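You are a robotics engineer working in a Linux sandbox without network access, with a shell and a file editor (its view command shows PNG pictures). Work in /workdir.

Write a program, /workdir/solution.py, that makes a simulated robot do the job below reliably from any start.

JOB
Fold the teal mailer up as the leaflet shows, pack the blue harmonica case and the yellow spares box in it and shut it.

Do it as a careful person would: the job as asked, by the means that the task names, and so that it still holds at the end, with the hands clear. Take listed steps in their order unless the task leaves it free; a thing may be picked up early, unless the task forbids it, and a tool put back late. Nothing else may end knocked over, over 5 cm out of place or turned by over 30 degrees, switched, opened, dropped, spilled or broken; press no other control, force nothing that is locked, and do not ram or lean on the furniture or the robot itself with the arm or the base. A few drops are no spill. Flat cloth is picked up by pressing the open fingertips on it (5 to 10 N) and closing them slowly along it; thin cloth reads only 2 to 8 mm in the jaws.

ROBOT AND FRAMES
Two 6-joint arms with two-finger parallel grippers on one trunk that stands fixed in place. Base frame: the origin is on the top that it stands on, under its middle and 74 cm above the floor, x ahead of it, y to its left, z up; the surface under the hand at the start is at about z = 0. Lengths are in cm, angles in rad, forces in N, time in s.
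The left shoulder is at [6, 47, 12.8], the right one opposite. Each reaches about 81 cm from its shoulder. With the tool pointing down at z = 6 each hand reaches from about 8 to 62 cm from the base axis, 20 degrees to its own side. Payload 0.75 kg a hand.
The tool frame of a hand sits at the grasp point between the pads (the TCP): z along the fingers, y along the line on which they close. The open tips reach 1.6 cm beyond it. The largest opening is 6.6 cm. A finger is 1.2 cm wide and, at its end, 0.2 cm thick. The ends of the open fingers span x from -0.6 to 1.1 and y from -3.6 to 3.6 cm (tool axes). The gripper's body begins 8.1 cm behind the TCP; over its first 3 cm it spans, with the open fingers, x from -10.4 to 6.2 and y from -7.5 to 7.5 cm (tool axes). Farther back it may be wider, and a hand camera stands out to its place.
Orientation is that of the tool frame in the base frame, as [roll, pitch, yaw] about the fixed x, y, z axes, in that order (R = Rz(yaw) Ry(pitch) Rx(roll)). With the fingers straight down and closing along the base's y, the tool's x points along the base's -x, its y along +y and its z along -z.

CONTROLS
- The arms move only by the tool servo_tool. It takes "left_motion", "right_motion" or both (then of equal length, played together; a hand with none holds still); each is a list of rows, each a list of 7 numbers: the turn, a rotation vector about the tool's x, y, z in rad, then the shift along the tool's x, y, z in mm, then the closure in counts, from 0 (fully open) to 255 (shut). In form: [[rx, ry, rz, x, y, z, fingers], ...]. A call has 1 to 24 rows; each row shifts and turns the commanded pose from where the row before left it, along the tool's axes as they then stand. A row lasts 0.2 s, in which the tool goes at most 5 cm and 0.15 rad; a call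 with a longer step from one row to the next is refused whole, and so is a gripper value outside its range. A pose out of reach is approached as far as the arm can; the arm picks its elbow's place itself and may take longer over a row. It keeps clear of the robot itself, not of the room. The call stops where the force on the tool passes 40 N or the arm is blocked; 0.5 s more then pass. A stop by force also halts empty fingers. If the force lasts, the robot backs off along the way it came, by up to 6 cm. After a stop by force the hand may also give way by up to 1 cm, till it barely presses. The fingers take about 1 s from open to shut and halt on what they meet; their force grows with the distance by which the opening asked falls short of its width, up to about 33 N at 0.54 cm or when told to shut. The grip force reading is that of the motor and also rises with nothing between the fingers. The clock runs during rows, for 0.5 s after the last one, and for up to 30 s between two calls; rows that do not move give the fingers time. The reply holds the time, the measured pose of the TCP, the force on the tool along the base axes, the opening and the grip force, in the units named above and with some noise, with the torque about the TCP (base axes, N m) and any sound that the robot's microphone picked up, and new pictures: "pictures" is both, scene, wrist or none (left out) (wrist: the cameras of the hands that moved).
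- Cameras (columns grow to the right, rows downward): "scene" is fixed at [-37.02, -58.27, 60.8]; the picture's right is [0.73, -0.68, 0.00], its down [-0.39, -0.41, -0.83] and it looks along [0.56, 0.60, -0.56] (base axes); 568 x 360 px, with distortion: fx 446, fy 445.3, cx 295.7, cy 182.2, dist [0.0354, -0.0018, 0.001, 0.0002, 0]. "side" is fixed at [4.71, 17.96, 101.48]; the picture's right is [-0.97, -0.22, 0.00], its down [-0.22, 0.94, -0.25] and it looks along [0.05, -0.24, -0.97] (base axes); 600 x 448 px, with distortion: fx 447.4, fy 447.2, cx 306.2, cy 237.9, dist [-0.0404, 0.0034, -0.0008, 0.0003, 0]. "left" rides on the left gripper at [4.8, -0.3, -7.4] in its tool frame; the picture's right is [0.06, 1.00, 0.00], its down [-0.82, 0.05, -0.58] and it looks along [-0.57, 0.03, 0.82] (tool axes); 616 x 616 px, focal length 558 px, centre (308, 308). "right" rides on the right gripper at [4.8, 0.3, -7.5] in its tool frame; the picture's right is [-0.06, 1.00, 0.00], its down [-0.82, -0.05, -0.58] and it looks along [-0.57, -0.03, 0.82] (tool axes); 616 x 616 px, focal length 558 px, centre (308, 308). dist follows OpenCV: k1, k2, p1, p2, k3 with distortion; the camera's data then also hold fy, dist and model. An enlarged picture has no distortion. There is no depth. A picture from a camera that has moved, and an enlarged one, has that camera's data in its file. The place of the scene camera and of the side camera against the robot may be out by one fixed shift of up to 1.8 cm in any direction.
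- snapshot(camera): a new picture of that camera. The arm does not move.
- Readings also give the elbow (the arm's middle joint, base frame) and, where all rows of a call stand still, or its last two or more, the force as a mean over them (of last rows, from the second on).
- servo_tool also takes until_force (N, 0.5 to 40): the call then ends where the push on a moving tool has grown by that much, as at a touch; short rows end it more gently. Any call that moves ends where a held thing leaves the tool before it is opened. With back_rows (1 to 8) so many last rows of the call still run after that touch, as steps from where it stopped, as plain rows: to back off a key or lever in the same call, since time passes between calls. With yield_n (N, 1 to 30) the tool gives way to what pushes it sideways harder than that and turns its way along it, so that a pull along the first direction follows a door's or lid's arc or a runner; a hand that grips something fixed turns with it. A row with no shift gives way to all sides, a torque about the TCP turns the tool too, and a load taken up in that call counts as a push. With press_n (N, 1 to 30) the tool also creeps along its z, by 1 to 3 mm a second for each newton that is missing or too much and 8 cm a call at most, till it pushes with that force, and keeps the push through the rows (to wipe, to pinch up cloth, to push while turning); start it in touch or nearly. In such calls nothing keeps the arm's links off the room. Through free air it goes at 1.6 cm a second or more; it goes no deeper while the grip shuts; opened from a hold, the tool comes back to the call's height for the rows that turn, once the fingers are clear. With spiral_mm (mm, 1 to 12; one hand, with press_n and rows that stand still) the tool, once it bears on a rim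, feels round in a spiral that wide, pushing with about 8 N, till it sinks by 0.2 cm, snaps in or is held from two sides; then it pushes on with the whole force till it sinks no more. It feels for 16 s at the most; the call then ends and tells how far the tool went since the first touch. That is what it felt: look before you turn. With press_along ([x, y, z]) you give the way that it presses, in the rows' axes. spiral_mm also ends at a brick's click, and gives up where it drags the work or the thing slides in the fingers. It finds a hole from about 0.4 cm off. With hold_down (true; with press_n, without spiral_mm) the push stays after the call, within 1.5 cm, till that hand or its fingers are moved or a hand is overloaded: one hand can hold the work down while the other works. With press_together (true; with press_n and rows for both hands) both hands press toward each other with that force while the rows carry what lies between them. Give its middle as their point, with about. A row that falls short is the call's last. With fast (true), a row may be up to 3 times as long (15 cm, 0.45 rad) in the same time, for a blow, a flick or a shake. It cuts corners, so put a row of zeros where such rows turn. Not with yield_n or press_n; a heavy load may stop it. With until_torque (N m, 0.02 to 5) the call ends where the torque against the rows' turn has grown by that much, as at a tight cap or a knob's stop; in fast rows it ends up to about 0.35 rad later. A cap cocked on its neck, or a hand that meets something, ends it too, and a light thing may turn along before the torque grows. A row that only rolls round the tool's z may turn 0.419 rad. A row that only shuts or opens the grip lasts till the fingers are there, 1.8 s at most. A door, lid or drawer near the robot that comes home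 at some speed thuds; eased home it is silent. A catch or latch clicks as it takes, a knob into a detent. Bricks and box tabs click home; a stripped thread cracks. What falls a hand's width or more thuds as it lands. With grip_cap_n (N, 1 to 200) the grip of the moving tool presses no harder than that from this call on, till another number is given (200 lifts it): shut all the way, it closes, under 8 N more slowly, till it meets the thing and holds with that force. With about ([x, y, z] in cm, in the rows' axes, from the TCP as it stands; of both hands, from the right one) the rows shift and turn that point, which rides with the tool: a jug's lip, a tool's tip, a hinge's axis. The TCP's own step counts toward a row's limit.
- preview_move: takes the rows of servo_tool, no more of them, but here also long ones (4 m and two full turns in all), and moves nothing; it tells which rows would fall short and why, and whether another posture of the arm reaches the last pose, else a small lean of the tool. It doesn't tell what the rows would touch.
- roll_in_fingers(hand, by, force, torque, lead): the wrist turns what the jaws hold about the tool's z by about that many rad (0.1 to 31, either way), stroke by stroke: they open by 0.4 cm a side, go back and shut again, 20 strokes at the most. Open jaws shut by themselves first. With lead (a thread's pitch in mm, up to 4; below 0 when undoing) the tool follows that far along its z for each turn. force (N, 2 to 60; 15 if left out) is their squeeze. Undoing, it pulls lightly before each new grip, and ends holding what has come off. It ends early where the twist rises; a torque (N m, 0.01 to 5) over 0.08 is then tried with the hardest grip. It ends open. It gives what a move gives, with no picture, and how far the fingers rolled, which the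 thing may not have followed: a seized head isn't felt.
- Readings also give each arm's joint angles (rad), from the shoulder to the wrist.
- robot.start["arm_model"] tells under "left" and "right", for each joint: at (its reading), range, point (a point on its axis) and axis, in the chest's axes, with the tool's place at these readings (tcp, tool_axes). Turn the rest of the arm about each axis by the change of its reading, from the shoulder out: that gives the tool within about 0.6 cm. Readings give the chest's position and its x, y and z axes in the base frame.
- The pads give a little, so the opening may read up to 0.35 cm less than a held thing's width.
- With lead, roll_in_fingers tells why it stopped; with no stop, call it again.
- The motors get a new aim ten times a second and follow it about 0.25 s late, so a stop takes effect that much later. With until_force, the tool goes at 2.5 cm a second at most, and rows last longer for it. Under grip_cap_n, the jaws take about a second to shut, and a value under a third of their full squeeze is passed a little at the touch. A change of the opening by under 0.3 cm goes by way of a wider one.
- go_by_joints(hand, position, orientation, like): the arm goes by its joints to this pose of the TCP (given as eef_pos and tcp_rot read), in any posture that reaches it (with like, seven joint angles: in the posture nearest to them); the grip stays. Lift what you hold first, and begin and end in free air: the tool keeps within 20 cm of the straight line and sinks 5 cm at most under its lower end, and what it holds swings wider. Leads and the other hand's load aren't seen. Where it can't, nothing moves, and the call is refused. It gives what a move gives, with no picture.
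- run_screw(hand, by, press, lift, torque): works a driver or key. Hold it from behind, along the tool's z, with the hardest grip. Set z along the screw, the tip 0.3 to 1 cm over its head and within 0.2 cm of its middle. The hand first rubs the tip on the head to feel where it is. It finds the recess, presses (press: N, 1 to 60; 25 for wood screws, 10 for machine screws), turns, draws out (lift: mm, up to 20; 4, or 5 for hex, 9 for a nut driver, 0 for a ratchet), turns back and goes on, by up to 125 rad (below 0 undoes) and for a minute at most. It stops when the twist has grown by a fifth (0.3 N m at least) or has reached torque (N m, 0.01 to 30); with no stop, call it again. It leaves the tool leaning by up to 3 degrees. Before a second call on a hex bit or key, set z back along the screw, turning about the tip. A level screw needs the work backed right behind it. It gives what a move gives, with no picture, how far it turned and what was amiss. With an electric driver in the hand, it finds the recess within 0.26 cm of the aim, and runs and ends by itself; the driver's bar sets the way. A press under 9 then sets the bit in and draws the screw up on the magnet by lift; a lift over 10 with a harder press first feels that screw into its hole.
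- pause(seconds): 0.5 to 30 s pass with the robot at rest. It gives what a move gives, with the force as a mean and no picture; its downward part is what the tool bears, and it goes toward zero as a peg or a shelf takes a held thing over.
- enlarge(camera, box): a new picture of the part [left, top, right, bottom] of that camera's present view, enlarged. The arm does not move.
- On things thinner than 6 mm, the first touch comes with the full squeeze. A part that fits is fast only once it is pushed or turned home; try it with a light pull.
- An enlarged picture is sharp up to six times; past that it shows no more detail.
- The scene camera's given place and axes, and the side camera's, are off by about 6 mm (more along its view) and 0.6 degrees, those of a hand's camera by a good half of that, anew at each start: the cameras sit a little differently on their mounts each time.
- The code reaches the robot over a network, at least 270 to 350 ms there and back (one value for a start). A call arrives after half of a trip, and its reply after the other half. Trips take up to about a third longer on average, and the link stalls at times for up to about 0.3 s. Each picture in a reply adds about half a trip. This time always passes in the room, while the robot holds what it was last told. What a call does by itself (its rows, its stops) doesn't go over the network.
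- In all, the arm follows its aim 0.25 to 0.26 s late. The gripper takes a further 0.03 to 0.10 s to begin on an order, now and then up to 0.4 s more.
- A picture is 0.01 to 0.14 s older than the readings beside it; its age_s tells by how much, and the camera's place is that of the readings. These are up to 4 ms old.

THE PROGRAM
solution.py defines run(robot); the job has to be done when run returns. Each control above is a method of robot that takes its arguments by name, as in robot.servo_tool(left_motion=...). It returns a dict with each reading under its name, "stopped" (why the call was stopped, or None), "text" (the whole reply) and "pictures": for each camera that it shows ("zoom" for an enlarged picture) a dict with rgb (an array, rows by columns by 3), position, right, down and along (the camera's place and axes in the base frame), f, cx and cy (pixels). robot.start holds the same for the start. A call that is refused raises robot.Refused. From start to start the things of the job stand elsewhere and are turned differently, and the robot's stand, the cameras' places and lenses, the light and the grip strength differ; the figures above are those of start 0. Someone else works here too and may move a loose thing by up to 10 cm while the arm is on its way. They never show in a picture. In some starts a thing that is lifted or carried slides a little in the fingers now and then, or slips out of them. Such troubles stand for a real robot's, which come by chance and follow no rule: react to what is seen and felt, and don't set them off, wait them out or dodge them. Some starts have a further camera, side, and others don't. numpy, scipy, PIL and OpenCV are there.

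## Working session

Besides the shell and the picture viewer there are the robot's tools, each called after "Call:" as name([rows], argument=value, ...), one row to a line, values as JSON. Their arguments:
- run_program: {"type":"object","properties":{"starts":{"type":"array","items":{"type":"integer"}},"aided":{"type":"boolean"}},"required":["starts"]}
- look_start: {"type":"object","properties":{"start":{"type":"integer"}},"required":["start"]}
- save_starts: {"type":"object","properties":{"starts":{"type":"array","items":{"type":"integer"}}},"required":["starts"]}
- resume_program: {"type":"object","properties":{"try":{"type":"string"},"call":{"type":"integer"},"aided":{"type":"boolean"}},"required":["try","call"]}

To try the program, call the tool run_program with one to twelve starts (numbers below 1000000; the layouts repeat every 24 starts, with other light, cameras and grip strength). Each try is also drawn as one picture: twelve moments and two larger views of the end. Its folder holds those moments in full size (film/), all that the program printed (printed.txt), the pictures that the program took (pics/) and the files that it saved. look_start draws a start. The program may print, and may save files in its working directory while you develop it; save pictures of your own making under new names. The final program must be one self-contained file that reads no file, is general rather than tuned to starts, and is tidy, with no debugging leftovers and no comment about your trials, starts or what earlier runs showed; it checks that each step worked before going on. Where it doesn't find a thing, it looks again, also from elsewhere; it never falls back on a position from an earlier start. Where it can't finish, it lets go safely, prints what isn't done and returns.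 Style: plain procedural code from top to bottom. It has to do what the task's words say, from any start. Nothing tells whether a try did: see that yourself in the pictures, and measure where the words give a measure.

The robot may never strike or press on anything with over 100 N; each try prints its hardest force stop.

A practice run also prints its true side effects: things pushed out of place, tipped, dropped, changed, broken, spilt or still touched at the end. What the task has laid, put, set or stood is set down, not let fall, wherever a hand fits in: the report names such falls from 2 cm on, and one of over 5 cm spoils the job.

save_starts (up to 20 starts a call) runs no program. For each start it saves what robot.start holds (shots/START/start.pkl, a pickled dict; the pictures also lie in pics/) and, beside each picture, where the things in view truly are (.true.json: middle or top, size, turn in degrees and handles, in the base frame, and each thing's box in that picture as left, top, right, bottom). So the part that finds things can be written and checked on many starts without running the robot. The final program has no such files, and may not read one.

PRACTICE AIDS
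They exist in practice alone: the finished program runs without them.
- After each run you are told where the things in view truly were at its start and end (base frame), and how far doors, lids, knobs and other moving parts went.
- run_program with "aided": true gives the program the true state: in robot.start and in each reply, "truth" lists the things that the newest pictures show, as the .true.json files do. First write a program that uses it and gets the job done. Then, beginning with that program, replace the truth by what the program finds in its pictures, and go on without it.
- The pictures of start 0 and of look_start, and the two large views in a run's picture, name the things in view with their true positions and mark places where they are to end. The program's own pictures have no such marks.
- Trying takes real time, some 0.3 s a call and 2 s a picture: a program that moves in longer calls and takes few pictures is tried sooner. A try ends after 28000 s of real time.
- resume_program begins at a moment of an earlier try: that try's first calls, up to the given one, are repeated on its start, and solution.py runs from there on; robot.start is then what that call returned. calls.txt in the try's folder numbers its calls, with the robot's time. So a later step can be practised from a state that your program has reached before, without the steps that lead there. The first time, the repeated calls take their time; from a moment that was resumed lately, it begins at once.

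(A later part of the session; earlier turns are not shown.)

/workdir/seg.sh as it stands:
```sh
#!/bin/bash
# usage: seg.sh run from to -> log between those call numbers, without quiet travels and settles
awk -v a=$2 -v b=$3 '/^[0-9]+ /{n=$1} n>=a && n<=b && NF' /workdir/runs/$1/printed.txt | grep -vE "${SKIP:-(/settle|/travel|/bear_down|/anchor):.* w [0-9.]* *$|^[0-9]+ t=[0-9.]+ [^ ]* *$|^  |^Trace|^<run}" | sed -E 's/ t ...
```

```bash
cd /workdir && for s in 24 25 27 28 29 30 32 37 43 45 46 47; do echo -n "## $s  "; awk '/mark raise_front_wall/{p=1} p' runs/047_start$s/printed.txt | awk '/roll_side:1060/{c++} c<1' | grep -E "lift_side|pick_up_flap|pry|slide|roll_side" | grep -E ">>" | sed -E 's/.*>>//; s/SEE.* fit [0-9]+ [0-9]+/SEE/; s/place:[-0-9. ]+//; s/tilt:[-0-9. ]+//; s/L[BF]E:[0-9]+//g' | tr '\n' ';' | tr -s ' ;' ; echo; done; ./seg.sh 047_start24 205 225;  ./seg.sh 047_start24 279 288; ./seg.sh 047_start32 240 254
```

```text
## 24   ; ; LT:14 LI:42 ; LO:8 LT:7 LI:28 ; LO:0 LT:2 LI:18 ; LO:7 LT:7 LI:28 ; LI:32 ; F:88 LO:71 LT:1 LI:13 ; LO:34 LI:19 ; B:85 LO:90 LT:21 LI:44 ; LT:46 LI:53 ; LT:94 LI:59 ;
## 25   ; LO:9 LT:21 LI:24 ; LT:15 LI:16 ; LO:-0 LT:6 LI:8 ; LO:10 LT:14 LI:16 ; LI:21 ; LO:68 LT:8 LI:8 ; LO:33 ; B:84 LO:90 LT:33 LI:24 ; LT:76 ; LT:95 LI:60 ;
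## 27   ; LT:17 LI:41 ; LO:8 LT:9 LI:27 ; LO:0 LT:4 LI:17 ; LO:6 LT:9 LI:26 ; LI:31 ; LO:70 LT:3 LI:12 ; LO:34 LI:18 ; LI:22 ; B:83 LO:90 LT:22 LI:42 ; LT:48 LI:48 ; LT:89 LI:63 ;
## 28   ; LT:21 LI:32 ; LO:11 LT:13 LI:21 ; LO:-0 LT:6 LI:12 ; LO:8 LT:12 LI:20 ; LI:25 ; LO:68 LT:6 LI:10 ; LO:33 ; LO:10 LT:20 LI:33 ; B:83 LO:90 LT:30 LI:38 ; LT:48 LI:43 ; LT:89 LI:60 ;
## 29   ; LO:7 LT:22 LI:25 ; LO:10 LT:15 LI:17 ; LO:0 LT:7 LI:9 ; LO:8 LT:15 LI:16 ; LI:21 ; LO:69 LT:7 LI:7 ; LO:33 ; B:84 LO:90 LT:37 LI:25 ; LT:69 ; LT:93 LI:57 ;
## 30   ; LO:5 LT:18 LI:33 ; LO:10 LT:12 LI:22 ; LO:-0 LT:6 LI:13 ; LO:8 LT:12 LI:22 ; LI:26 ; LO:69 LT:5 LI:9 ; LO:33 LI:14 ; ; B:85 LO:90 LT:28 LI:34 ; LT:62 ; LT:97 LI:54 ;
## 32   ; LO:6 LT:20 LI:27 ; LO:10 LT:13 LI:18 ; LO:-0 LT:6 LI:10 ; LO:8 LT:13 LI:18 ; LI:24 ; B:76 LO:68 LT:7 LI:9 RBE:-14 ; LO:32 ; LO:7 LT:22 LI:34 ; B:82 LO:90 ; LT:56 LI:40 ; LT:70 LI:82 ;
## 37   ; LO:8 LT:24 LI:24 ; LT:16 LI:16 ; LO:0 LT:7 LI:8 ; LO:8 LT:15 LI:15 ; LI:21 ; LO:68 LT:9 LI:7 ; LO:32 ; LO:14 LT:22 LI:23 ; B:84 LO:90 LT:45 ; LT:72 ; LT:92 LI:60 ;
## 43   ; LO:9 LT:22 LI:21 ; LT:16 LI:14 ; LO:0 LT:7 LI:6 ; LO:10 LT:15 LI:14 ; LT:18 LI:20 ; LO:68 LT:8 LI:7 ; LO:33 ; LO:12 LT:24 LI:25 ; B:85 LO:90 LT:44 ; LT:71 ; LT:95 LI:56 ;
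## 45   ; LO:8 LT:23 LI:24 ; LT:16 LI:16 ; LO:0 LT:7 LI:8 ; LO:9 LT:15 LI:16 ; ; LO:70 LT:8 LI:7 ; LO:34 ; B:85 LO:90 LT:38 LI:23 ; LT:73 ; LT:98 LI:52 ;
## 46   ; LT:15 LI:41 ; LO:9 LT:8 LI:27 ; LO:-0 LT:2 LI:17 ; LO:7 LT:7 LI:26 ; LI:31 ; LO:69 LT:2 LI:14 ; LO:33 LI:18 ; B:86 LO:90 LT:22 LI:42 ; LT:50 LI:46 ; LT:99 LI:52 ;
## 47   ; LO:6 LT:18 LI:32 ; LO:10 LT:12 LI:22 ; LO:-0 LT:5 LI:13 ; LO:8 LT:11 LI:22 ; LI:26 ; LO:68 LT:5 LI:10 ; LO:33 ; LO:15 LT:16 LI:30 ; B:84 LO:90 LT:28 LI:35 ; LT:66 ; LT:93 LI:56 ;
208 roll_side:1057 | l -1.3 8.9 8.8 e 0 15 29 F -6 20 1 w 6.58 >> B:85 LBE:90 LFE:90 LO:90 LT:21 LI:44 
209 roll_side:1057 | l -1.0 7.4 6.1 e 3 -0 3 F -6 26 6 w 6.03 >> LT:46 LI:53 place:22.9 -17.1 -1.0 
210 roll_side:1059 | l -1.3 8.6 2.3 e 0 -1 -4 F -7 30 -1 w 4.08 >> LT:94 LI:59 
211 roll_side:1060 | l -1.3 9.7 1.7 e 0 -3 4 F 3 -16 2 w 0.82 >> LT:70 LI:110 
212 roll_side:1064 | l -1.3 9.8 1.6 e 0 -3 7 F 6 -24 8 w 0.85 >> LT:76 LI:104 
213 roll_side:1065 | l -1.4 10.0 7.9 e -1 -0 -16 F -6 21 -7 w 4.95 
SEE159 roll_side:1067 [23.1 -16.9 0.2] d 0.1 -0.2 -0.6 err 0.4 -0.0 0.2 fit 172 255 TILT(1, 0.3) B=85/85 LO=90/90
219 roll_side:1068 | l -2.0 9.6 8.3 e 0 -2 -2 F -6 18 -2 w 0.00 
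223 roll_side:1070 | l -1.9 9.7 7.7 e 1 -1 1 F 4 -16 20 w 0.00 >> LT:85 LI:94 heard: click, click
224 roll_side:1071 | l -2.1 9.7 9.4 e -1 -1 -1 F -4 9 -9 w 0.00 
281 travel:466 | r -1.4 -24.5 4.5 e -1 1 2 F 2 0 6 w 6.60 >> RFE:83 
282 roll_side:1057 | r -1.4 -9.0 8.8 e -1 -16 30 F -6 -12 0 w 6.58 >> RBE:90 RFE:90 RO:90 RT:14 RI:50 
283 roll_side:1057 | r -1.3 -7.7 5.8 e 0 -3 -0 F -6 -20 6 w 6.05 >> RI:86 
284 roll_side:1059 | r -1.4 -8.8 2.5 e -1 -1 -2 F -4 -13 -0 w 4.08 >> RI:137 
285 roll_side:1060 | r -1.4 -10.0 1.6 e -1 1 3 F 3 11 8 w 0.80 >> RT:58 RI:122 
286 roll_side:1064 | r -1.4 -10.0 1.5 e -1 1 6 F 2 6 11 w 0.82 
287 roll_side:1065 | r -1.4 -10.2 9.1 e -1 -2 -4 F -2 -1 -8 w 4.95 >> RBE:84 RFE:86 RO:55 RT:31 RI:77 
288 travel:466 | r -2.1 -9.6 8.9 e -1 2 -1 F 2 3 7 w 0.00 >> RO:48 
SEE213 roll_side:1067 [25.9 -3.5 -9.4] d 0.2 -0.1 0.0 err 0.4 -0.1 0.6 fit 177 230 B=84/nan RBE=90/82 RO=48/48
242 nudge_back_wall:1021 | l 6.1 10.6 11.1 e 4 1 -5 F 16 -17 -2 w 0.00 >> B:88 LW:4 LO:24 
243 nudge_back_wall:1022 | l 10.2 10.6 10.5 e 2 1 -3 F -16 16 -1 w 0.00 
SEE182 nudge_back_wall:1024 [22.9 -16.8 0.3] d -0.1 0.0 0.6 err 0.0 -0.2 0.3 fit 210 316 TILT(1, 0.3) B=86/88 L=3/1 LBE=97/79 LO=33/24
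248 travel:466 | l -0.8 24.4 4.9 e 5 -1 3 F -3 12 3 w 6.58 >> LO:7 LT:22 LI:34 place:22.9 -16.7 0.0 tilt:0.0 0.2 
249 roll_side:1057 | l -1.3 8.9 8.9 e 0 15 31 F -5 19 1 w 6.58 >> B:82 LBE:90 LFE:90 LO:90 
250 roll_side:1057 | l -1.1 7.5 6.2 e 2 1 4 F -4 19 1 w 6.03 >> LT:56 LI:40 
251 roll_side:1059 | l -1.2 8.6 2.7 e 1 -1 -0 F -7 29 -2 w 4.08 >> LT:70 LI:82 
252 roll_side:1060 | l -1.3 9.8 1.1 e 0 -2 -2 F 7 -30 2 w 0.81 >> LI:112 
253 roll_side:1064 | l -1.3 9.7 1.1 e -0 -3 1 F 6 -27 3 w 0.81 
254 roll_side:1065 | l -1.4 10.1 8.7 e -1 0 -8 F -7 26 -6 w 4.96 >> LBE:83 LO:60 LT:41 LI:68 
```

View /workdir/runs/047_start43/film/04_731s.png

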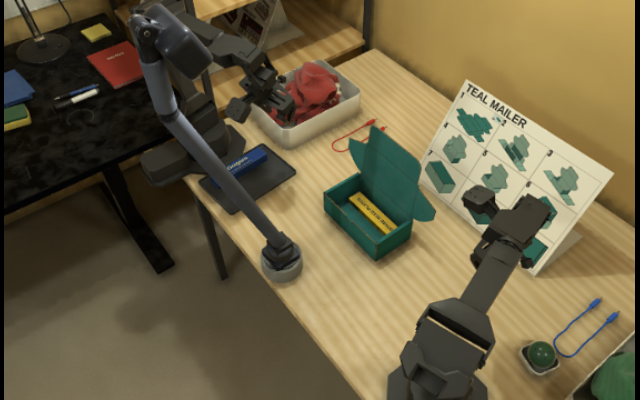

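```bash
cd /workdir && cat > /tmp/s.py <<'E'
import cv2,numpy as np
ims=[]
for s in range(24):
    a=cv2.imread(f'shots/{s}/pics/000_side.png'); a=cv2.resize(a,(330,246),interpolation=cv2.INTER_AREA)
    cv2.putText(a,str(s),(5,20),0,0.7,(0,0,255),2); ims.append(a)
cv2.imwrite('v/a.png',np.vstack([np.hstack(ims[i:i+6]) for i in range(0,24,6)]))
E
python3 - < /tmp/s.py; grep -l "leant" runs/*/printed.txt; grep -h -o "the [a-z ]* leant" runs/*/printed.txt | sort | uniq -c
```

```text
runs/030_start9/printed.txt
runs/047_start25/printed.txt
runs/047_start27/printed.txt
runs/047_start43/printed.txt
      3 the left forearm leant
    146 the left upper arm leant
```

View /workdir/v/a.png

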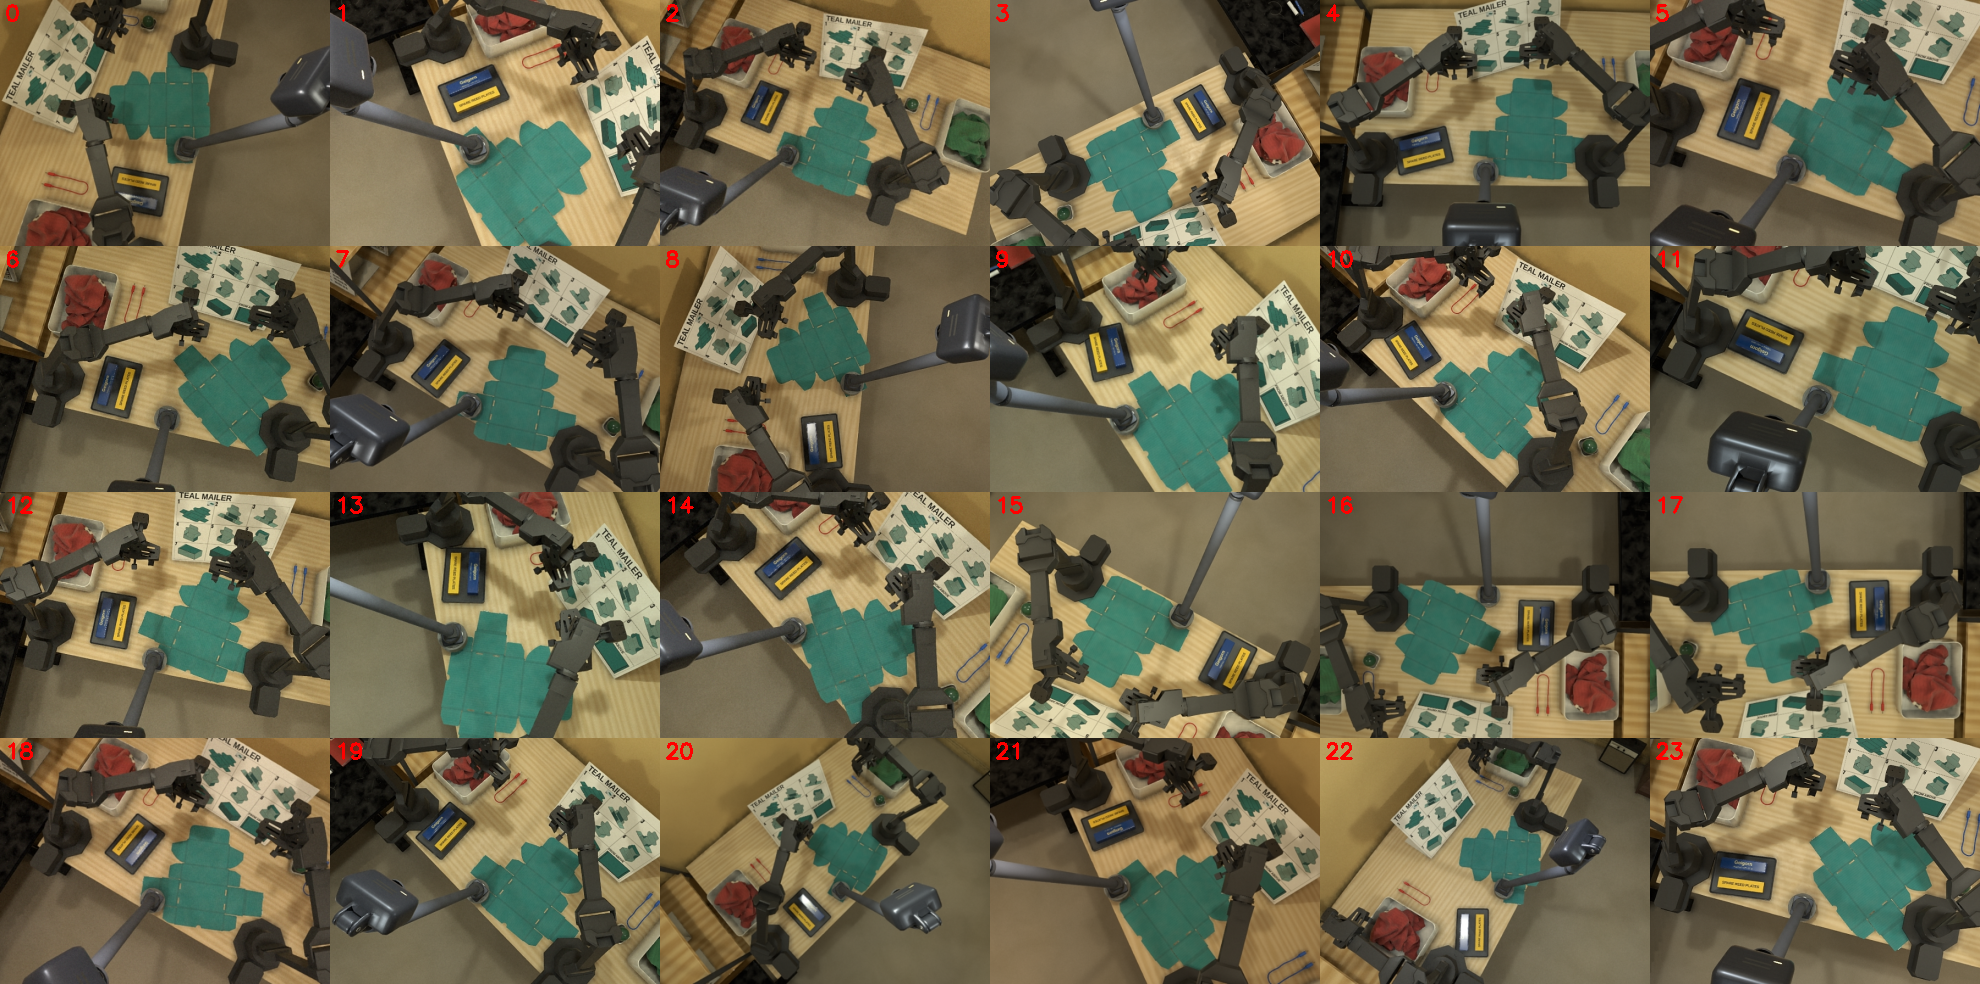

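```bash
cd /workdir && cat dev/ed.py dry.py; W=260 ./seg.sh 047_start25 580 604;  W=260 ./seg.sh 047_start45 485 508
```

```text
def sub(f,*pairs):
    s=open(f).read()
    for a,b in pairs:
        assert a in s,(f,a); s=s.replace(a,b)
    open(f,'w').write(s)
def redef(f,name,text):
    import re
    s=open(f).read(); m=re.search(r'^def '+name+r'\(.*?(?=^\n\n\S|\Z)',s,re.S|re.M); assert m,name
    open(f,'w').write(s[:m.start()]+text.strip('\n')+'\n'+s[m.end():] if text else s[:m.start()]+s[m.end():].lstrip('\n'))
"""dry run of solution.py with an ideal robot: reach and clearances for each call"""
import sys,pickle,json,glob,numpy as np
from scipy.spatial import cKDTree
G={}; exec(open('/workdir/solution.py').read(),G); globals().update({k:v for k,v in G.items() if not k.startswith('__')})
def grid(x,y,s,d=1.1):
    ax=[np.linspace(a,b,max(2,int((b-a)/d)+1)) for a,b in (x,y,s)]
    P=np.stack(np.meshgrid(*ax,indexing='ij'),-1); m=np.ones(P.shape[:3],bool); m[1:-1,1:-1,1:-1]=False
    return P[m]*[1,1,-1]
PARTS={'rail':grid((-2.3,2.3),(-7.5,7.5),(9.2,11.3)),'cam':grid((4.1,6.2),(-1.5,1.5),(8.7,10.5)),'block':np.vstack([grid((-11.7,-6.5),(-2.2,2.2),(11.2,15.3)),grid((-6.5,-2),(-2.2,2.2),(11.5,13))]),'body':grid((-4,2.5),(-3.5,3.5),(11.3,23),1.6)}
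def cloud(h,q,w):
    tip,R,pts,_=forward(h,q)
    out={k:tip+v@R.T for k,v in PARTS.items()}
    F=[]
    for s in (3,4,5,6,7,8):
        x0,x1=np.interp(s,[0,6.7,9],[-.2,-2.6,-2.3]),np.interp(s,[0,6.7,9],[.85,2.8,2.3]); y=np.interp(s,[0,4,5.5,7],[.15,1.85,2.4,2.6])
        F+=[[x,g*(w/2+yy),-s] for g in (1,-1) for x in (x0,0,x1) for yy in (0.1*s,y)]
    out['finger']=tip+np.array(F)@R.T
    d=unit(pts[3]-pts[2]); a=unit(np.cross(d,[0.01,0,1])); b=np.cross(d,a)
    out['fore']=np.array([pts[2]+d*t+3.3*(a*np.cos(k)+b*np.sin(k)) for t in np.arange(0,31,2.) for k in np.arange(0,6.2,.785)])
    return out
def panel_gap(P):
    B,o=box_frame(); P=(P-o)@B; best=(9,'')
    for n,(R,t) in panel_frames(BOX['folds']).items():
        L=(P-t)@R; poly=np.array(PANELS[n][3],np.float32); lo,hi=poly.min(0)-2,poly.max(0)+2
        for p in L[(np.abs(L[:,2])<2)&(L[:,:2]>lo).all(1)&(L[:,:2]<hi).all(1)]:
            d=np.hypot(max(0,-cv2.pointPolygonTest(poly,(float(p[0]),float(p[1])),True)),p[2])
            best=min(best,(d,n))
    return best
class Dry:
    class Refused(Exception): pass
    def __init__(s,n):
        s.start=pickle.load(open(f'/workdir/shots/{n}/start.pkl','rb')); s.t=0
        s.start['truth']=[t for f in glob.glob(f'/workdir/shots/{n}/pics/*.true.json') for t in (lambda d:d if isinstance(d,list) else d.get('things',d.get('truth')))(json.load(open(f)))]
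    def reply(s):
        r=dict(clock=round(s.t,1),stopped=None,text='',pictures={})
        for h in HANDS:
            q=ARM[h]['q']; p,R=forward(h,q)[:2]
            r.update({h+'_eef_pos':p-TIP*R[:,2],h+'_tcp_rot':Rotation.from_matrix(R).as_euler('xyz'),h+'_joint angles':np.insert(q,2,0),h+'_ft_force':[0,0,24*np.any(ARM[h]['aim'][3])],h+'_width':ARM[h]['aim'][2] or (3.9 if 'pry' in DEV['tag'] or 'goods' in DEV['tag'] else 0.84),h+'_grip_force':0})
        return r
    def servo_tool(s,**kw):
        n=max(len(v) for v in ROWS.values()); s.t+=0.2*len(kw.get('left_motion') or kw['right_motion'])+0.9; W={}; keep=BOX['folds']
        def low(k,v,lim,what=''):
            if v<lim and (k not in W or v<W[k][0]): W[k]=(v,f'{what}@{i+1}/{n}')
        for i in range(n):
            C={}
            for h in HANDS:
                if ROWS[h]: BOX['folds']=dict(BOX['folds'],**FF.get(tuple(np.round(ROWS[h][i][1][0],4)),{}))
            for h in HANDS:
                q,aim,dq=ROWS[h][i] if ROWS[h] else (ARM[h]['q'],ARM[h]['aim'],0)
                C[h]=cloud(h,q,aim[2])
                if not ROWS[h]: continue
                m=np.minimum(q-LOW,HIGH-q); low(h[0]+' limit',m.min(),0.1,f'q{m.argmin()+1}'); low(h[0]+' q5',abs(q[4]),0.25); low(h[0]+' -jump',-dq,-0.4)
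                low(h[0]+' -reach',-np.linalg.norm(forward(h,q)[0]-aim[0]),-0.01)
                low(h[0]+' -elbow',-q[2],-2.55)
                for k,P in C[h].items():
                    if k!='finger': low(h[0]+' table',P[:,2].min(),1.2,k)
                    low(h[0]+' mast',(np.hypot(P[:,0]+0.27*np.maximum(P[:,2]-8,0),P[:,1])-np.where(P[:,2]<9,5,2.2)).min(),3,k)
                    if k!='fore': low(h[0]+' base',(np.hypot(P[:,0]-6,np.abs(P[:,1])-47)-np.where(P[:,2]<3,10.5,7)).min(),3,k)
                    Q=P[(P[:,2]<28)&(P[:,1]<18)&(P[:,1]>-44)]
                    if len(Q): low(h[0]+' leaflet',(40+0.55*Q[:,2]-Q[:,0]).min(),1.5,k)
                    Q=P[(P[:,1]>11)&(P[:,0]<30)]
                    if len(Q) and k!='finger': low(h[0]+' goods',Q[:,2].min()-3.2,1.2,k)
                    d,nm=panel_gap(P)
                    if k!='finger': low(h[0]+' card',d,0.9,k+'-'+nm)
            T=cKDTree(np.vstack(list(C['right'].values())))
            for k,P in C['left'].items(): low('arms',T.query(P)[0].min(),3,k)
        print(f"t={s.t:.0f} {DEV['tag']} "+' '.join(f"{h[0]}q{np.degrees(ARM[h]['q']).round().astype(int)}".replace('  ',' ').replace('  ',' ') for h in HANDS if ROWS[h] and VERB),'; '.join(f'{k} {v:.2f} {w}' for k,(v,w) in W.items())) if W or VERB else 0
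        for h in HANDS: ROWS[h].clear()
        return s.reply()
    def go_by_joints(s,**kw):
        ROWS[kw['hand']].clear(); return s.reply()
    def __getattr__(s,name): return lambda **kw:s.reply()
ROWS={h:[] for h in HANDS}; VERB='-v' in sys.argv
def nr(h,aim,f=G['command_for']):
    q0=ARM[h]['q']; r=f(h,aim); ROWS[h].append((ARM[h]['q'],aim,np.abs(ARM[h]['q']-q0).max())); return r
G['command_for']=nr; G['RESUME']=None; DEV.update(dry=True,quiet=True)
BOX={'folds':{}}; FF={}; V=vec; RECENT=[{}]
def _pf(folds,f=G['panel_frames']):
    if folds and 'place' not in folds: RECENT[0]=folds
    return f(folds)
def _aim(*a,f=G['aim_at'],**k):
    r=f(*a,**k)
    if RECENT[0] and 'push' in sys._getframe(1).f_code.co_name+'push'*(sys._getframe(1).f_code.co_name=='<lambda>'): RECENT[0]={n:max(x,KNOWN[n]) for n,x in RECENT[0].items()}
    FF[tuple(np.round(r[0],4))]=RECENT[0]; RECENT[0]={}; return r
def _look(robot,*f): BOX['folds']={}; LAST['views']=[]; return True
def _blank(views): t=TR['teal mailer']; KNOWN['place']=vec(*t['centre'][:2],t['yaw']+90); return True
def _goods(name,views,guesses): return guesses[0],50
def _search(robot,name):
    travel(robot,'left',aim_camera('left',vec(9,22,0),lean(10,105,0),33)); return vec(*TR[name]['centre'][:2],TR[name]['yaw'])
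TR={}
G.update(panel_frames=_pf,aim_at=_aim,look=_look,search_blank=_blank,calibrate=lambda v:print('views',len(v)) or True,take_view=lambda *a:0,fit_goods=_goods,search_goods=_search)
def dry_run(n,only=None):
    d=Dry(n); TR.update({t['name']:t for t in d.start['truth']}); G['UNTIL']=only; run(d)
wake(Dry(0))
def clear(h,a,fingers=False):
    q=inverse(h,*a[:2]); C=cloud(h,q,a[2]); P=np.vstack([v for k,v in C.items() if k!='finger']); T=np.vstack([v for k,v in C.items() if k not in('finger','fore')])
    Q=P[(P[:,1]>11)&(P[:,0]<30)]; L=P[(P[:,2]<28)&(P[:,1]<18)&(P[:,1]>-44)]
    return dict(table=P[:,2].min(),goods=Q[:,2].min()-3.2 if len(Q) else 9,mast=(np.hypot(P[:,0]+0.27*np.maximum(P[:,2]-8,0),P[:,1])-np.where(P[:,2]<9,5,2.2)).min()-1.5,
      base=(np.hypot(T[:,0]-6,np.abs(T[:,1])-47)-np.where(T[:,2]<3,10.5,7)).min()-1.5,leaf=(40+0.55*L[:,2]-L[:,0]).min() if len(L) else 9,card=panel_gap(T)[0],
      q5=(abs(q[4])-0.1)*10,lim=np.minimum(q-LOW,HIGH-q).min()*10,elbow=(2.8-q[2])*10,reach=9-100*np.linalg.norm(forward(h,q)[0]-a[0]))
def worst(*ds): return min((round(float(v),1),k) for d in ds for k,v in d.items())

def clear_at(h,a):
    keep=BOX['folds']; BOX['folds']=FF.get(tuple(np.round(a[0],4)),keep); d=clear(h,a); BOX['folds']=keep; return d
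def show(h,aims,other=None):
    for a in aims:
        d=clear_at(h,a)
        if other is not None: d['arms']=apart(h,a,other)
        print('  ',np.degrees(inverse(h,*a[:2])).round().astype(int),*[f'{k} {v:.1f}' for k,v in d.items() if v<2.5])
def apart(h,a,b):
    return cKDTree(np.vstack(list(cloud(h,inverse(h,*a[:2]),a[2]).values()))).query(np.vstack(list(cloud(OTHER[h],inverse(OTHER[h],*b[:2]),b[2]).values())))[0].min()
def _sdf():
    out={}
    for n,p in PANELS.items():
        poly=np.array(p[3]); lo=poly.min(0)-4; sz=((poly.max(0)+4-lo)*10).astype(int)
        m=np.ones(sz[::-1],np.uint8); cv2.fillPoly(m,[np.round((poly-lo)*10).astype(np.int32)],0); out[n]=(lo,cv2.distanceTransform(m,cv2.DIST_L2,5)/10)
    return out
SDF=_sdf(); _PF={}
def panel_gap(P):
    B,o=box_frame(); P=(P-o)@B; best=(4,''); key=tuple(float(BOX['folds'].get(n,KNOWN[n])) for n in PANELS)
    if key not in _PF: _PF[key]=panel_frames(BOX['folds'])
    for n,(R,t) in _PF[key].items():
        L=(P-t)@R; L=L[np.abs(L[:,2])<4]
        if not len(L): continue
        lo,D=SDF[n]; ij=np.clip(((L[:,:2]-lo)*10).astype(int),0,np.array(D.shape[::-1])-1)
        best=min(best,(float(np.hypot(D[ij[:,1],ij[:,0]],L[:,2]).min()),n))
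    return best
def search(h,stages,azs,els,rolls,step=(31,16,31),cap=2.2):
    """stages: functions R -> clearance dict(s). Best bottleneck path over a grid of leans."""
    import itertools
    C=np.array(list(itertools.product(azs,els,rolls))); S=[]; Q=[]
    for f in stages:
        r=[f(lean(*c)) for c in C]; S.append([worst(*x[0]) for x in r]); Q.append(np.array([inverse(h,*x[1][:2]) for x in r]))
    sc=np.array([[min(v,cap) for v,_ in s] for s in S]); cost=np.exp(-2*sc)*300
    D=np.abs(C[:,None]-C[None]); ok=(D<=step).all(2); tot=cost[0]; back=[]
    for k in range(1,len(stages)):
        dq=np.abs(Q[k-1][:,None]-Q[k][None]).max(2)
        M=tot[:,None]+np.where(ok&(dq<1.6),D.sum(2)/60,1e9); back.append(M.argmin(0)); tot=M.min(0)+cost[k]
    i=[int(tot.argmin())]
    for b in back[::-1]: i.insert(0,int(b[i[0]]))
    return [(tuple(int(x) for x in C[j]),S[k][j]) for k,j in enumerate(i)]
def best_hold(h,spots,work,w=0,z=0.35,n=5,azs=None,els=(50,60,70,80,90),rolls=range(-180,180,30)):
    T=cKDTree(np.vstack([hand_points(OTHER[h],inverse(OTHER[h],*a[:2]),a[2]) for a in work])); out=[]; keep=ARM[OTHER[h]].copy()
    ARM[OTHER[h]].update(q=np.array([-1.5,0,1,0,1,0]),aim=(0,0,0))
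    C=[(uv,az,el,r) for uv in spots for az in (azs or SIDE[h]*np.arange(60,181,20)) for el in els for r in rolls]
    A=[aim_at(V(*uv,z),lean(az,el,r),w) for uv,az,el,r in C]; cl=clearances(h,A)
    for c,a,x in zip(C,A,cl):
        if x<-0.3: continue
        d=clear(h,a); d['arms']=T.query(hand_points(h,inverse(h,*a[:2]),w))[0].min()-1
        P=hand_points(h,inverse(h,*a[:2]),w)[:48]; d['fing']=gaps_to_card(P[P[:,2]>z+2.5]).min()+0.7
        out.append((worst(d),c[0],int(c[1]),c[2],c[3]))
    print(*sorted(out)[::-1][:n],sep='\n'); ARM[OTHER[h]].update(keep)

def finger_cloud(a,s0=2.5):
    F=[]
    for s in np.arange(s0,9,0.8):
        x0,x1=np.interp(s,[0,6.7,9],[-.2,-2.6,-2.3]),np.interp(s,[0,6.7,9],[.85,2.8,2.3]); y=np.interp(s,[0,4,5.5,7],[.15,1.85,2.4,2.6])
        F+=[[x*(1 if yy==0 else 0.6),g*(a[2]/2+yy),-s] for g in (1,-1) for x in (x0,0,x1) for yy in (0,y)]
    return a[0]+np.array(F)@a[1].T
def full(h,a,folds,other=None,fing=0.9):
    keep=BOX['folds']; BOX['folds']=folds; d=clear(h,a)
    if fing is not None: d['fing']=panel_gap(finger_cloud(a))[0]+fing
    BOX['folds']=keep
    if other is not None: d['arms']=other.query(hand_points(h,inverse(h,*a[:2]),a[2])[::2],distance_upper_bound=8)[0].min()-1.5
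    return d
def tree(h,a): return cKDTree(hand_points(h,inverse(h,*a[:2]),a[2]))
def tune(h,make,x0,places,other=None,iters=300,sig=12,seed=0,fing=0.9,wj=1.0):
    """make(x) -> list of (aim, folds); other() -> aim of the other hand."""
    rng=np.random.default_rng(seed); T={}
    def cost(x,show=False):
        c=0
        for i,p in enumerate(places):
            KNOWN['place']=V(*p)
            if i not in T: T[i]=tree(OTHER[h],other()) if other else None
            A=make(x); Q=np.array([inverse(h,*a[:2]) for a,_ in A]); c+=wj*(np.abs(np.diff(Q,axis=0)).max(1)**2).sum()*len(A)/10 if len(A)>1 else 0
            D=[full(h,a,f,T[i],fing) for a,f in A]
            c+=np.mean([sum(30*np.exp(-2*max(v,-2))-min(v+2,0)*3000 for v in d.values()) for d in D])
            if show: print('  ',p,' '.join('%.1f%s'%worst(d) for d in D))
        if show: print('   q',*[np.degrees(q).round().astype(int) for q in Q[[0,len(Q)//2,-1]]])
        return c
    x=np.array(x0,float); c=cost(x)
    for k in range(iters):
        y=x+rng.normal(size=x.shape)*sig*(1-0.75*k/iters)*(rng.random(x.shape)<max(0.25,2/x.size))
        if x.ndim==2 and k%3==0: y=x+rng.normal(size=x.shape[1])*sig*(1-0.75*k/iters)*np.exp(-(np.arange(len(x))-rng.integers(len(x)))**2/2.)[:,None]
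        d=cost(y)
        if d<c: x,c=y,d
    x=(np.round(x/5)*5 if cost(np.round(x/5)*5)<1.15*c else np.round(x)).astype(int); print(round(c,1),x.tolist()); cost(x,True); return x

if __name__=='__main__': dry_run(int(sys.argv[1]),(sys.argv[2:] or [0])[0])
581 travel:466 | r 8.5 -0.0 5.5 e 0 -0 -5 F -14 -11 0 w 0.00 >> B:89 L:18 hardest press of base, trunk or arm so far: 67 N
582 travel:466 | l 1.2 0.2 21.0 e -2 2 -4 F -8 17 -7 w 5.92 hardest press of base, trunk or arm so far: 67 N
SEE423 approach:716 [23.9 -2.8 1.1] d -0.0 -0.0 0.1 err -0.7 -0.1 0.1 fit 182 312 L=16/18 LW=89/80
587 approach:718 | l 1.3 -0.2 21.1 e -0 -2 -3 F -9 20 -10 w 5.92 | r 8.5 0.0 5.4 e 0 0 -6 F -10 -8 -0 w 0.00 hardest press of base, trunk or arm so far: 67 N
588 settle:326 | l 1.3 -0.1 21.1 e -0 -1 -3 F -1 4 -10 w 5.92 | r 8.4 -0.1 5.6 e -1 -1 -4 F 14 14 -5 w 0.00 hardest press of base, trunk or arm so far: 67 N
589 settle:326 | l 1.2 -0.1 21.5 e -1 -1 1 F 9 -21 6 w 5.92 | r 8.5 0.0 6.0 e 0 0 -0 F 16 14 -5 w 0.00 hardest press of base, trunk or arm so far: 67 N
590 shut_lid:1345 | r 6.3 0.2 5.9 e -0 2 -1 F 15 12 -4 w 0.00 hardest press of base, trunk or arm so far: 67 N
591 shut_lid:1351 | l -2.1 -0.1 16.2 e 8 -1 15 F 8 -13 12 w 5.98 >> L:24 T:92 LW:84 RT:90 place:24.4 -2.7 1.0 tilt:4.0 0.6 yello:27.9 -2.4 1.9 91.0 4.0 blue :23.1 -2.4 2.0 90.0 4.0 hardest press of base, trunk or arm so far: 67 N
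592 shut_lid:1351 | l -3.0 -0.3 9.8 e -5 -3 4 F -0 8 1 w 5.08 >> L:62 T:111 LW:89 RW:89 tilt:0.0 0.2 yello:27.9 -2.4 1.2 91.0 0.0 blue :23.1 -2.5 1.7 90.0 0.0 hardest press of base, trunk or arm so far: 67 N stopped in row 12 (left hand): the held thing left t
593 anchor:231 | l -3.1 -0.3 9.8 e -1 0 -0 F -0 6 -2 w 4.99 hardest press of base, trunk or arm so far: 67 N
594 shut_lid:1351 | l -5.7 -0.1 6.6 e 3 -1 -1 F 2 -7 20 w 6.04 >> L:92 T:88 hardest press of base, trunk or arm so far: 67 N
595 shut_lid:1351 | l -4.7 -0.1 6.8 e 6 -1 -1 F 4 -11 18 w 4.56 >> F:89 L:95 T:84 hardest press of base, trunk or arm so far: 67 N
596 shut_lid:1352 | l -6.7 2.1 12.1 e 1 -1 -1 F 3 -15 -2 w 4.50 hardest press of base, trunk or arm so far: 67 N
597 anchor:231 | r 6.2 0.2 6.0 e -0 0 0 F -8 -9 -2 w 0.00 hardest press of base, trunk or arm so far: 67 N
598 shut_lid:1353 | r 7.9 0.1 5.9 e -1 1 -1 F -14 -12 1 w 0.00 hardest press of base, trunk or arm so far: 67 N
599 travel:466 | l 3.4 21.9 19.2 e -1 -1 2 F 2 -4 -5 w 6.60 hardest press of base, trunk or arm so far: 67 N
600 travel:466 | r 2.5 -34.2 19.6 e -0 3 7 F 9 4 4 w 6.60 hardest press of base, trunk or arm so far: 67 N
SEE438 shut_lid:1357 [23.6 -2.8 0.6] d -0.3 0.0 -0.4 err -0.7 -0.2 -0.4 fit 353 574 L=88/95 T=87/nan LW=90/89 LO=107/90 RW=95/nan
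=== mark shut_lid at call 604
486 travel:466 | r 8.6 0.3 5.9 e 1 3 -1 F 3 1 5 w 0.00 >> B:91 L:16 
SEE355 approach:716 [24.3 -2.9 1.0] d -0.0 -0.0 0.1 err 0.4 -0.1 -0.0 fit 224 370 L=19/16
492 approach:718 | l 1.3 -0.3 20.9 e -0 -3 -5 F 1 -4 4 w 6.02 | r 8.3 0.1 5.3 e -2 1 -7 F 6 4 2 w 0.00 
496 shut_lid:1345 | r 6.3 -0.1 5.7 e 0 -1 -3 F 15 13 -5 w 0.00 
497 shut_lid:1351 | l -2.3 0.0 16.2 e 7 0 14 F 8 -12 10 w 6.09 >> L:21 T:94 tilt:5.0 0.7 yello:27.0 -3.1 2.0 90.0 5.0 blue :22.5 -2.3 2.1 91.0 5.0 
498 shut_lid:1351 | l -3.0 -0.2 9.8 e -5 -2 4 F -2 -2 10 w 5.08 >> L:60 T:111 LW:89 RW:89 RT:89 RI:90 tilt:0.0 0.2 yello:27.1 -3.1 1.2 90.0 0.0 blue :22.6 -2.2 1.7 91.0 0.0 
499 shut_lid:1351 | l -5.9 0.1 6.6 e 1 1 -0 F -0 4 18 w 6.09 >> L:91 T:88 
500 shut_lid:1351 | l -4.9 0.0 6.8 e 5 0 -1 F 5 -10 16 w 4.65 >> F:89 
501 shut_lid:1352 | l -6.9 2.2 12.1 e -2 -1 -1 F 3 -12 -4 w 4.51 
502 shut_lid:1353 | r 7.9 -0.1 5.5 e -1 -1 -5 F -13 -10 1 w 0.00 
SEE369 shut_lid:1357 [24.2 -2.9 0.9] d -0.1 -0.0 -0.1 err 0.6 -0.2 -0.1 fit 422 654 L=110/93 T=88/nan LW=118/89 RW=88/nan
=== mark shut_lid at call 508
```

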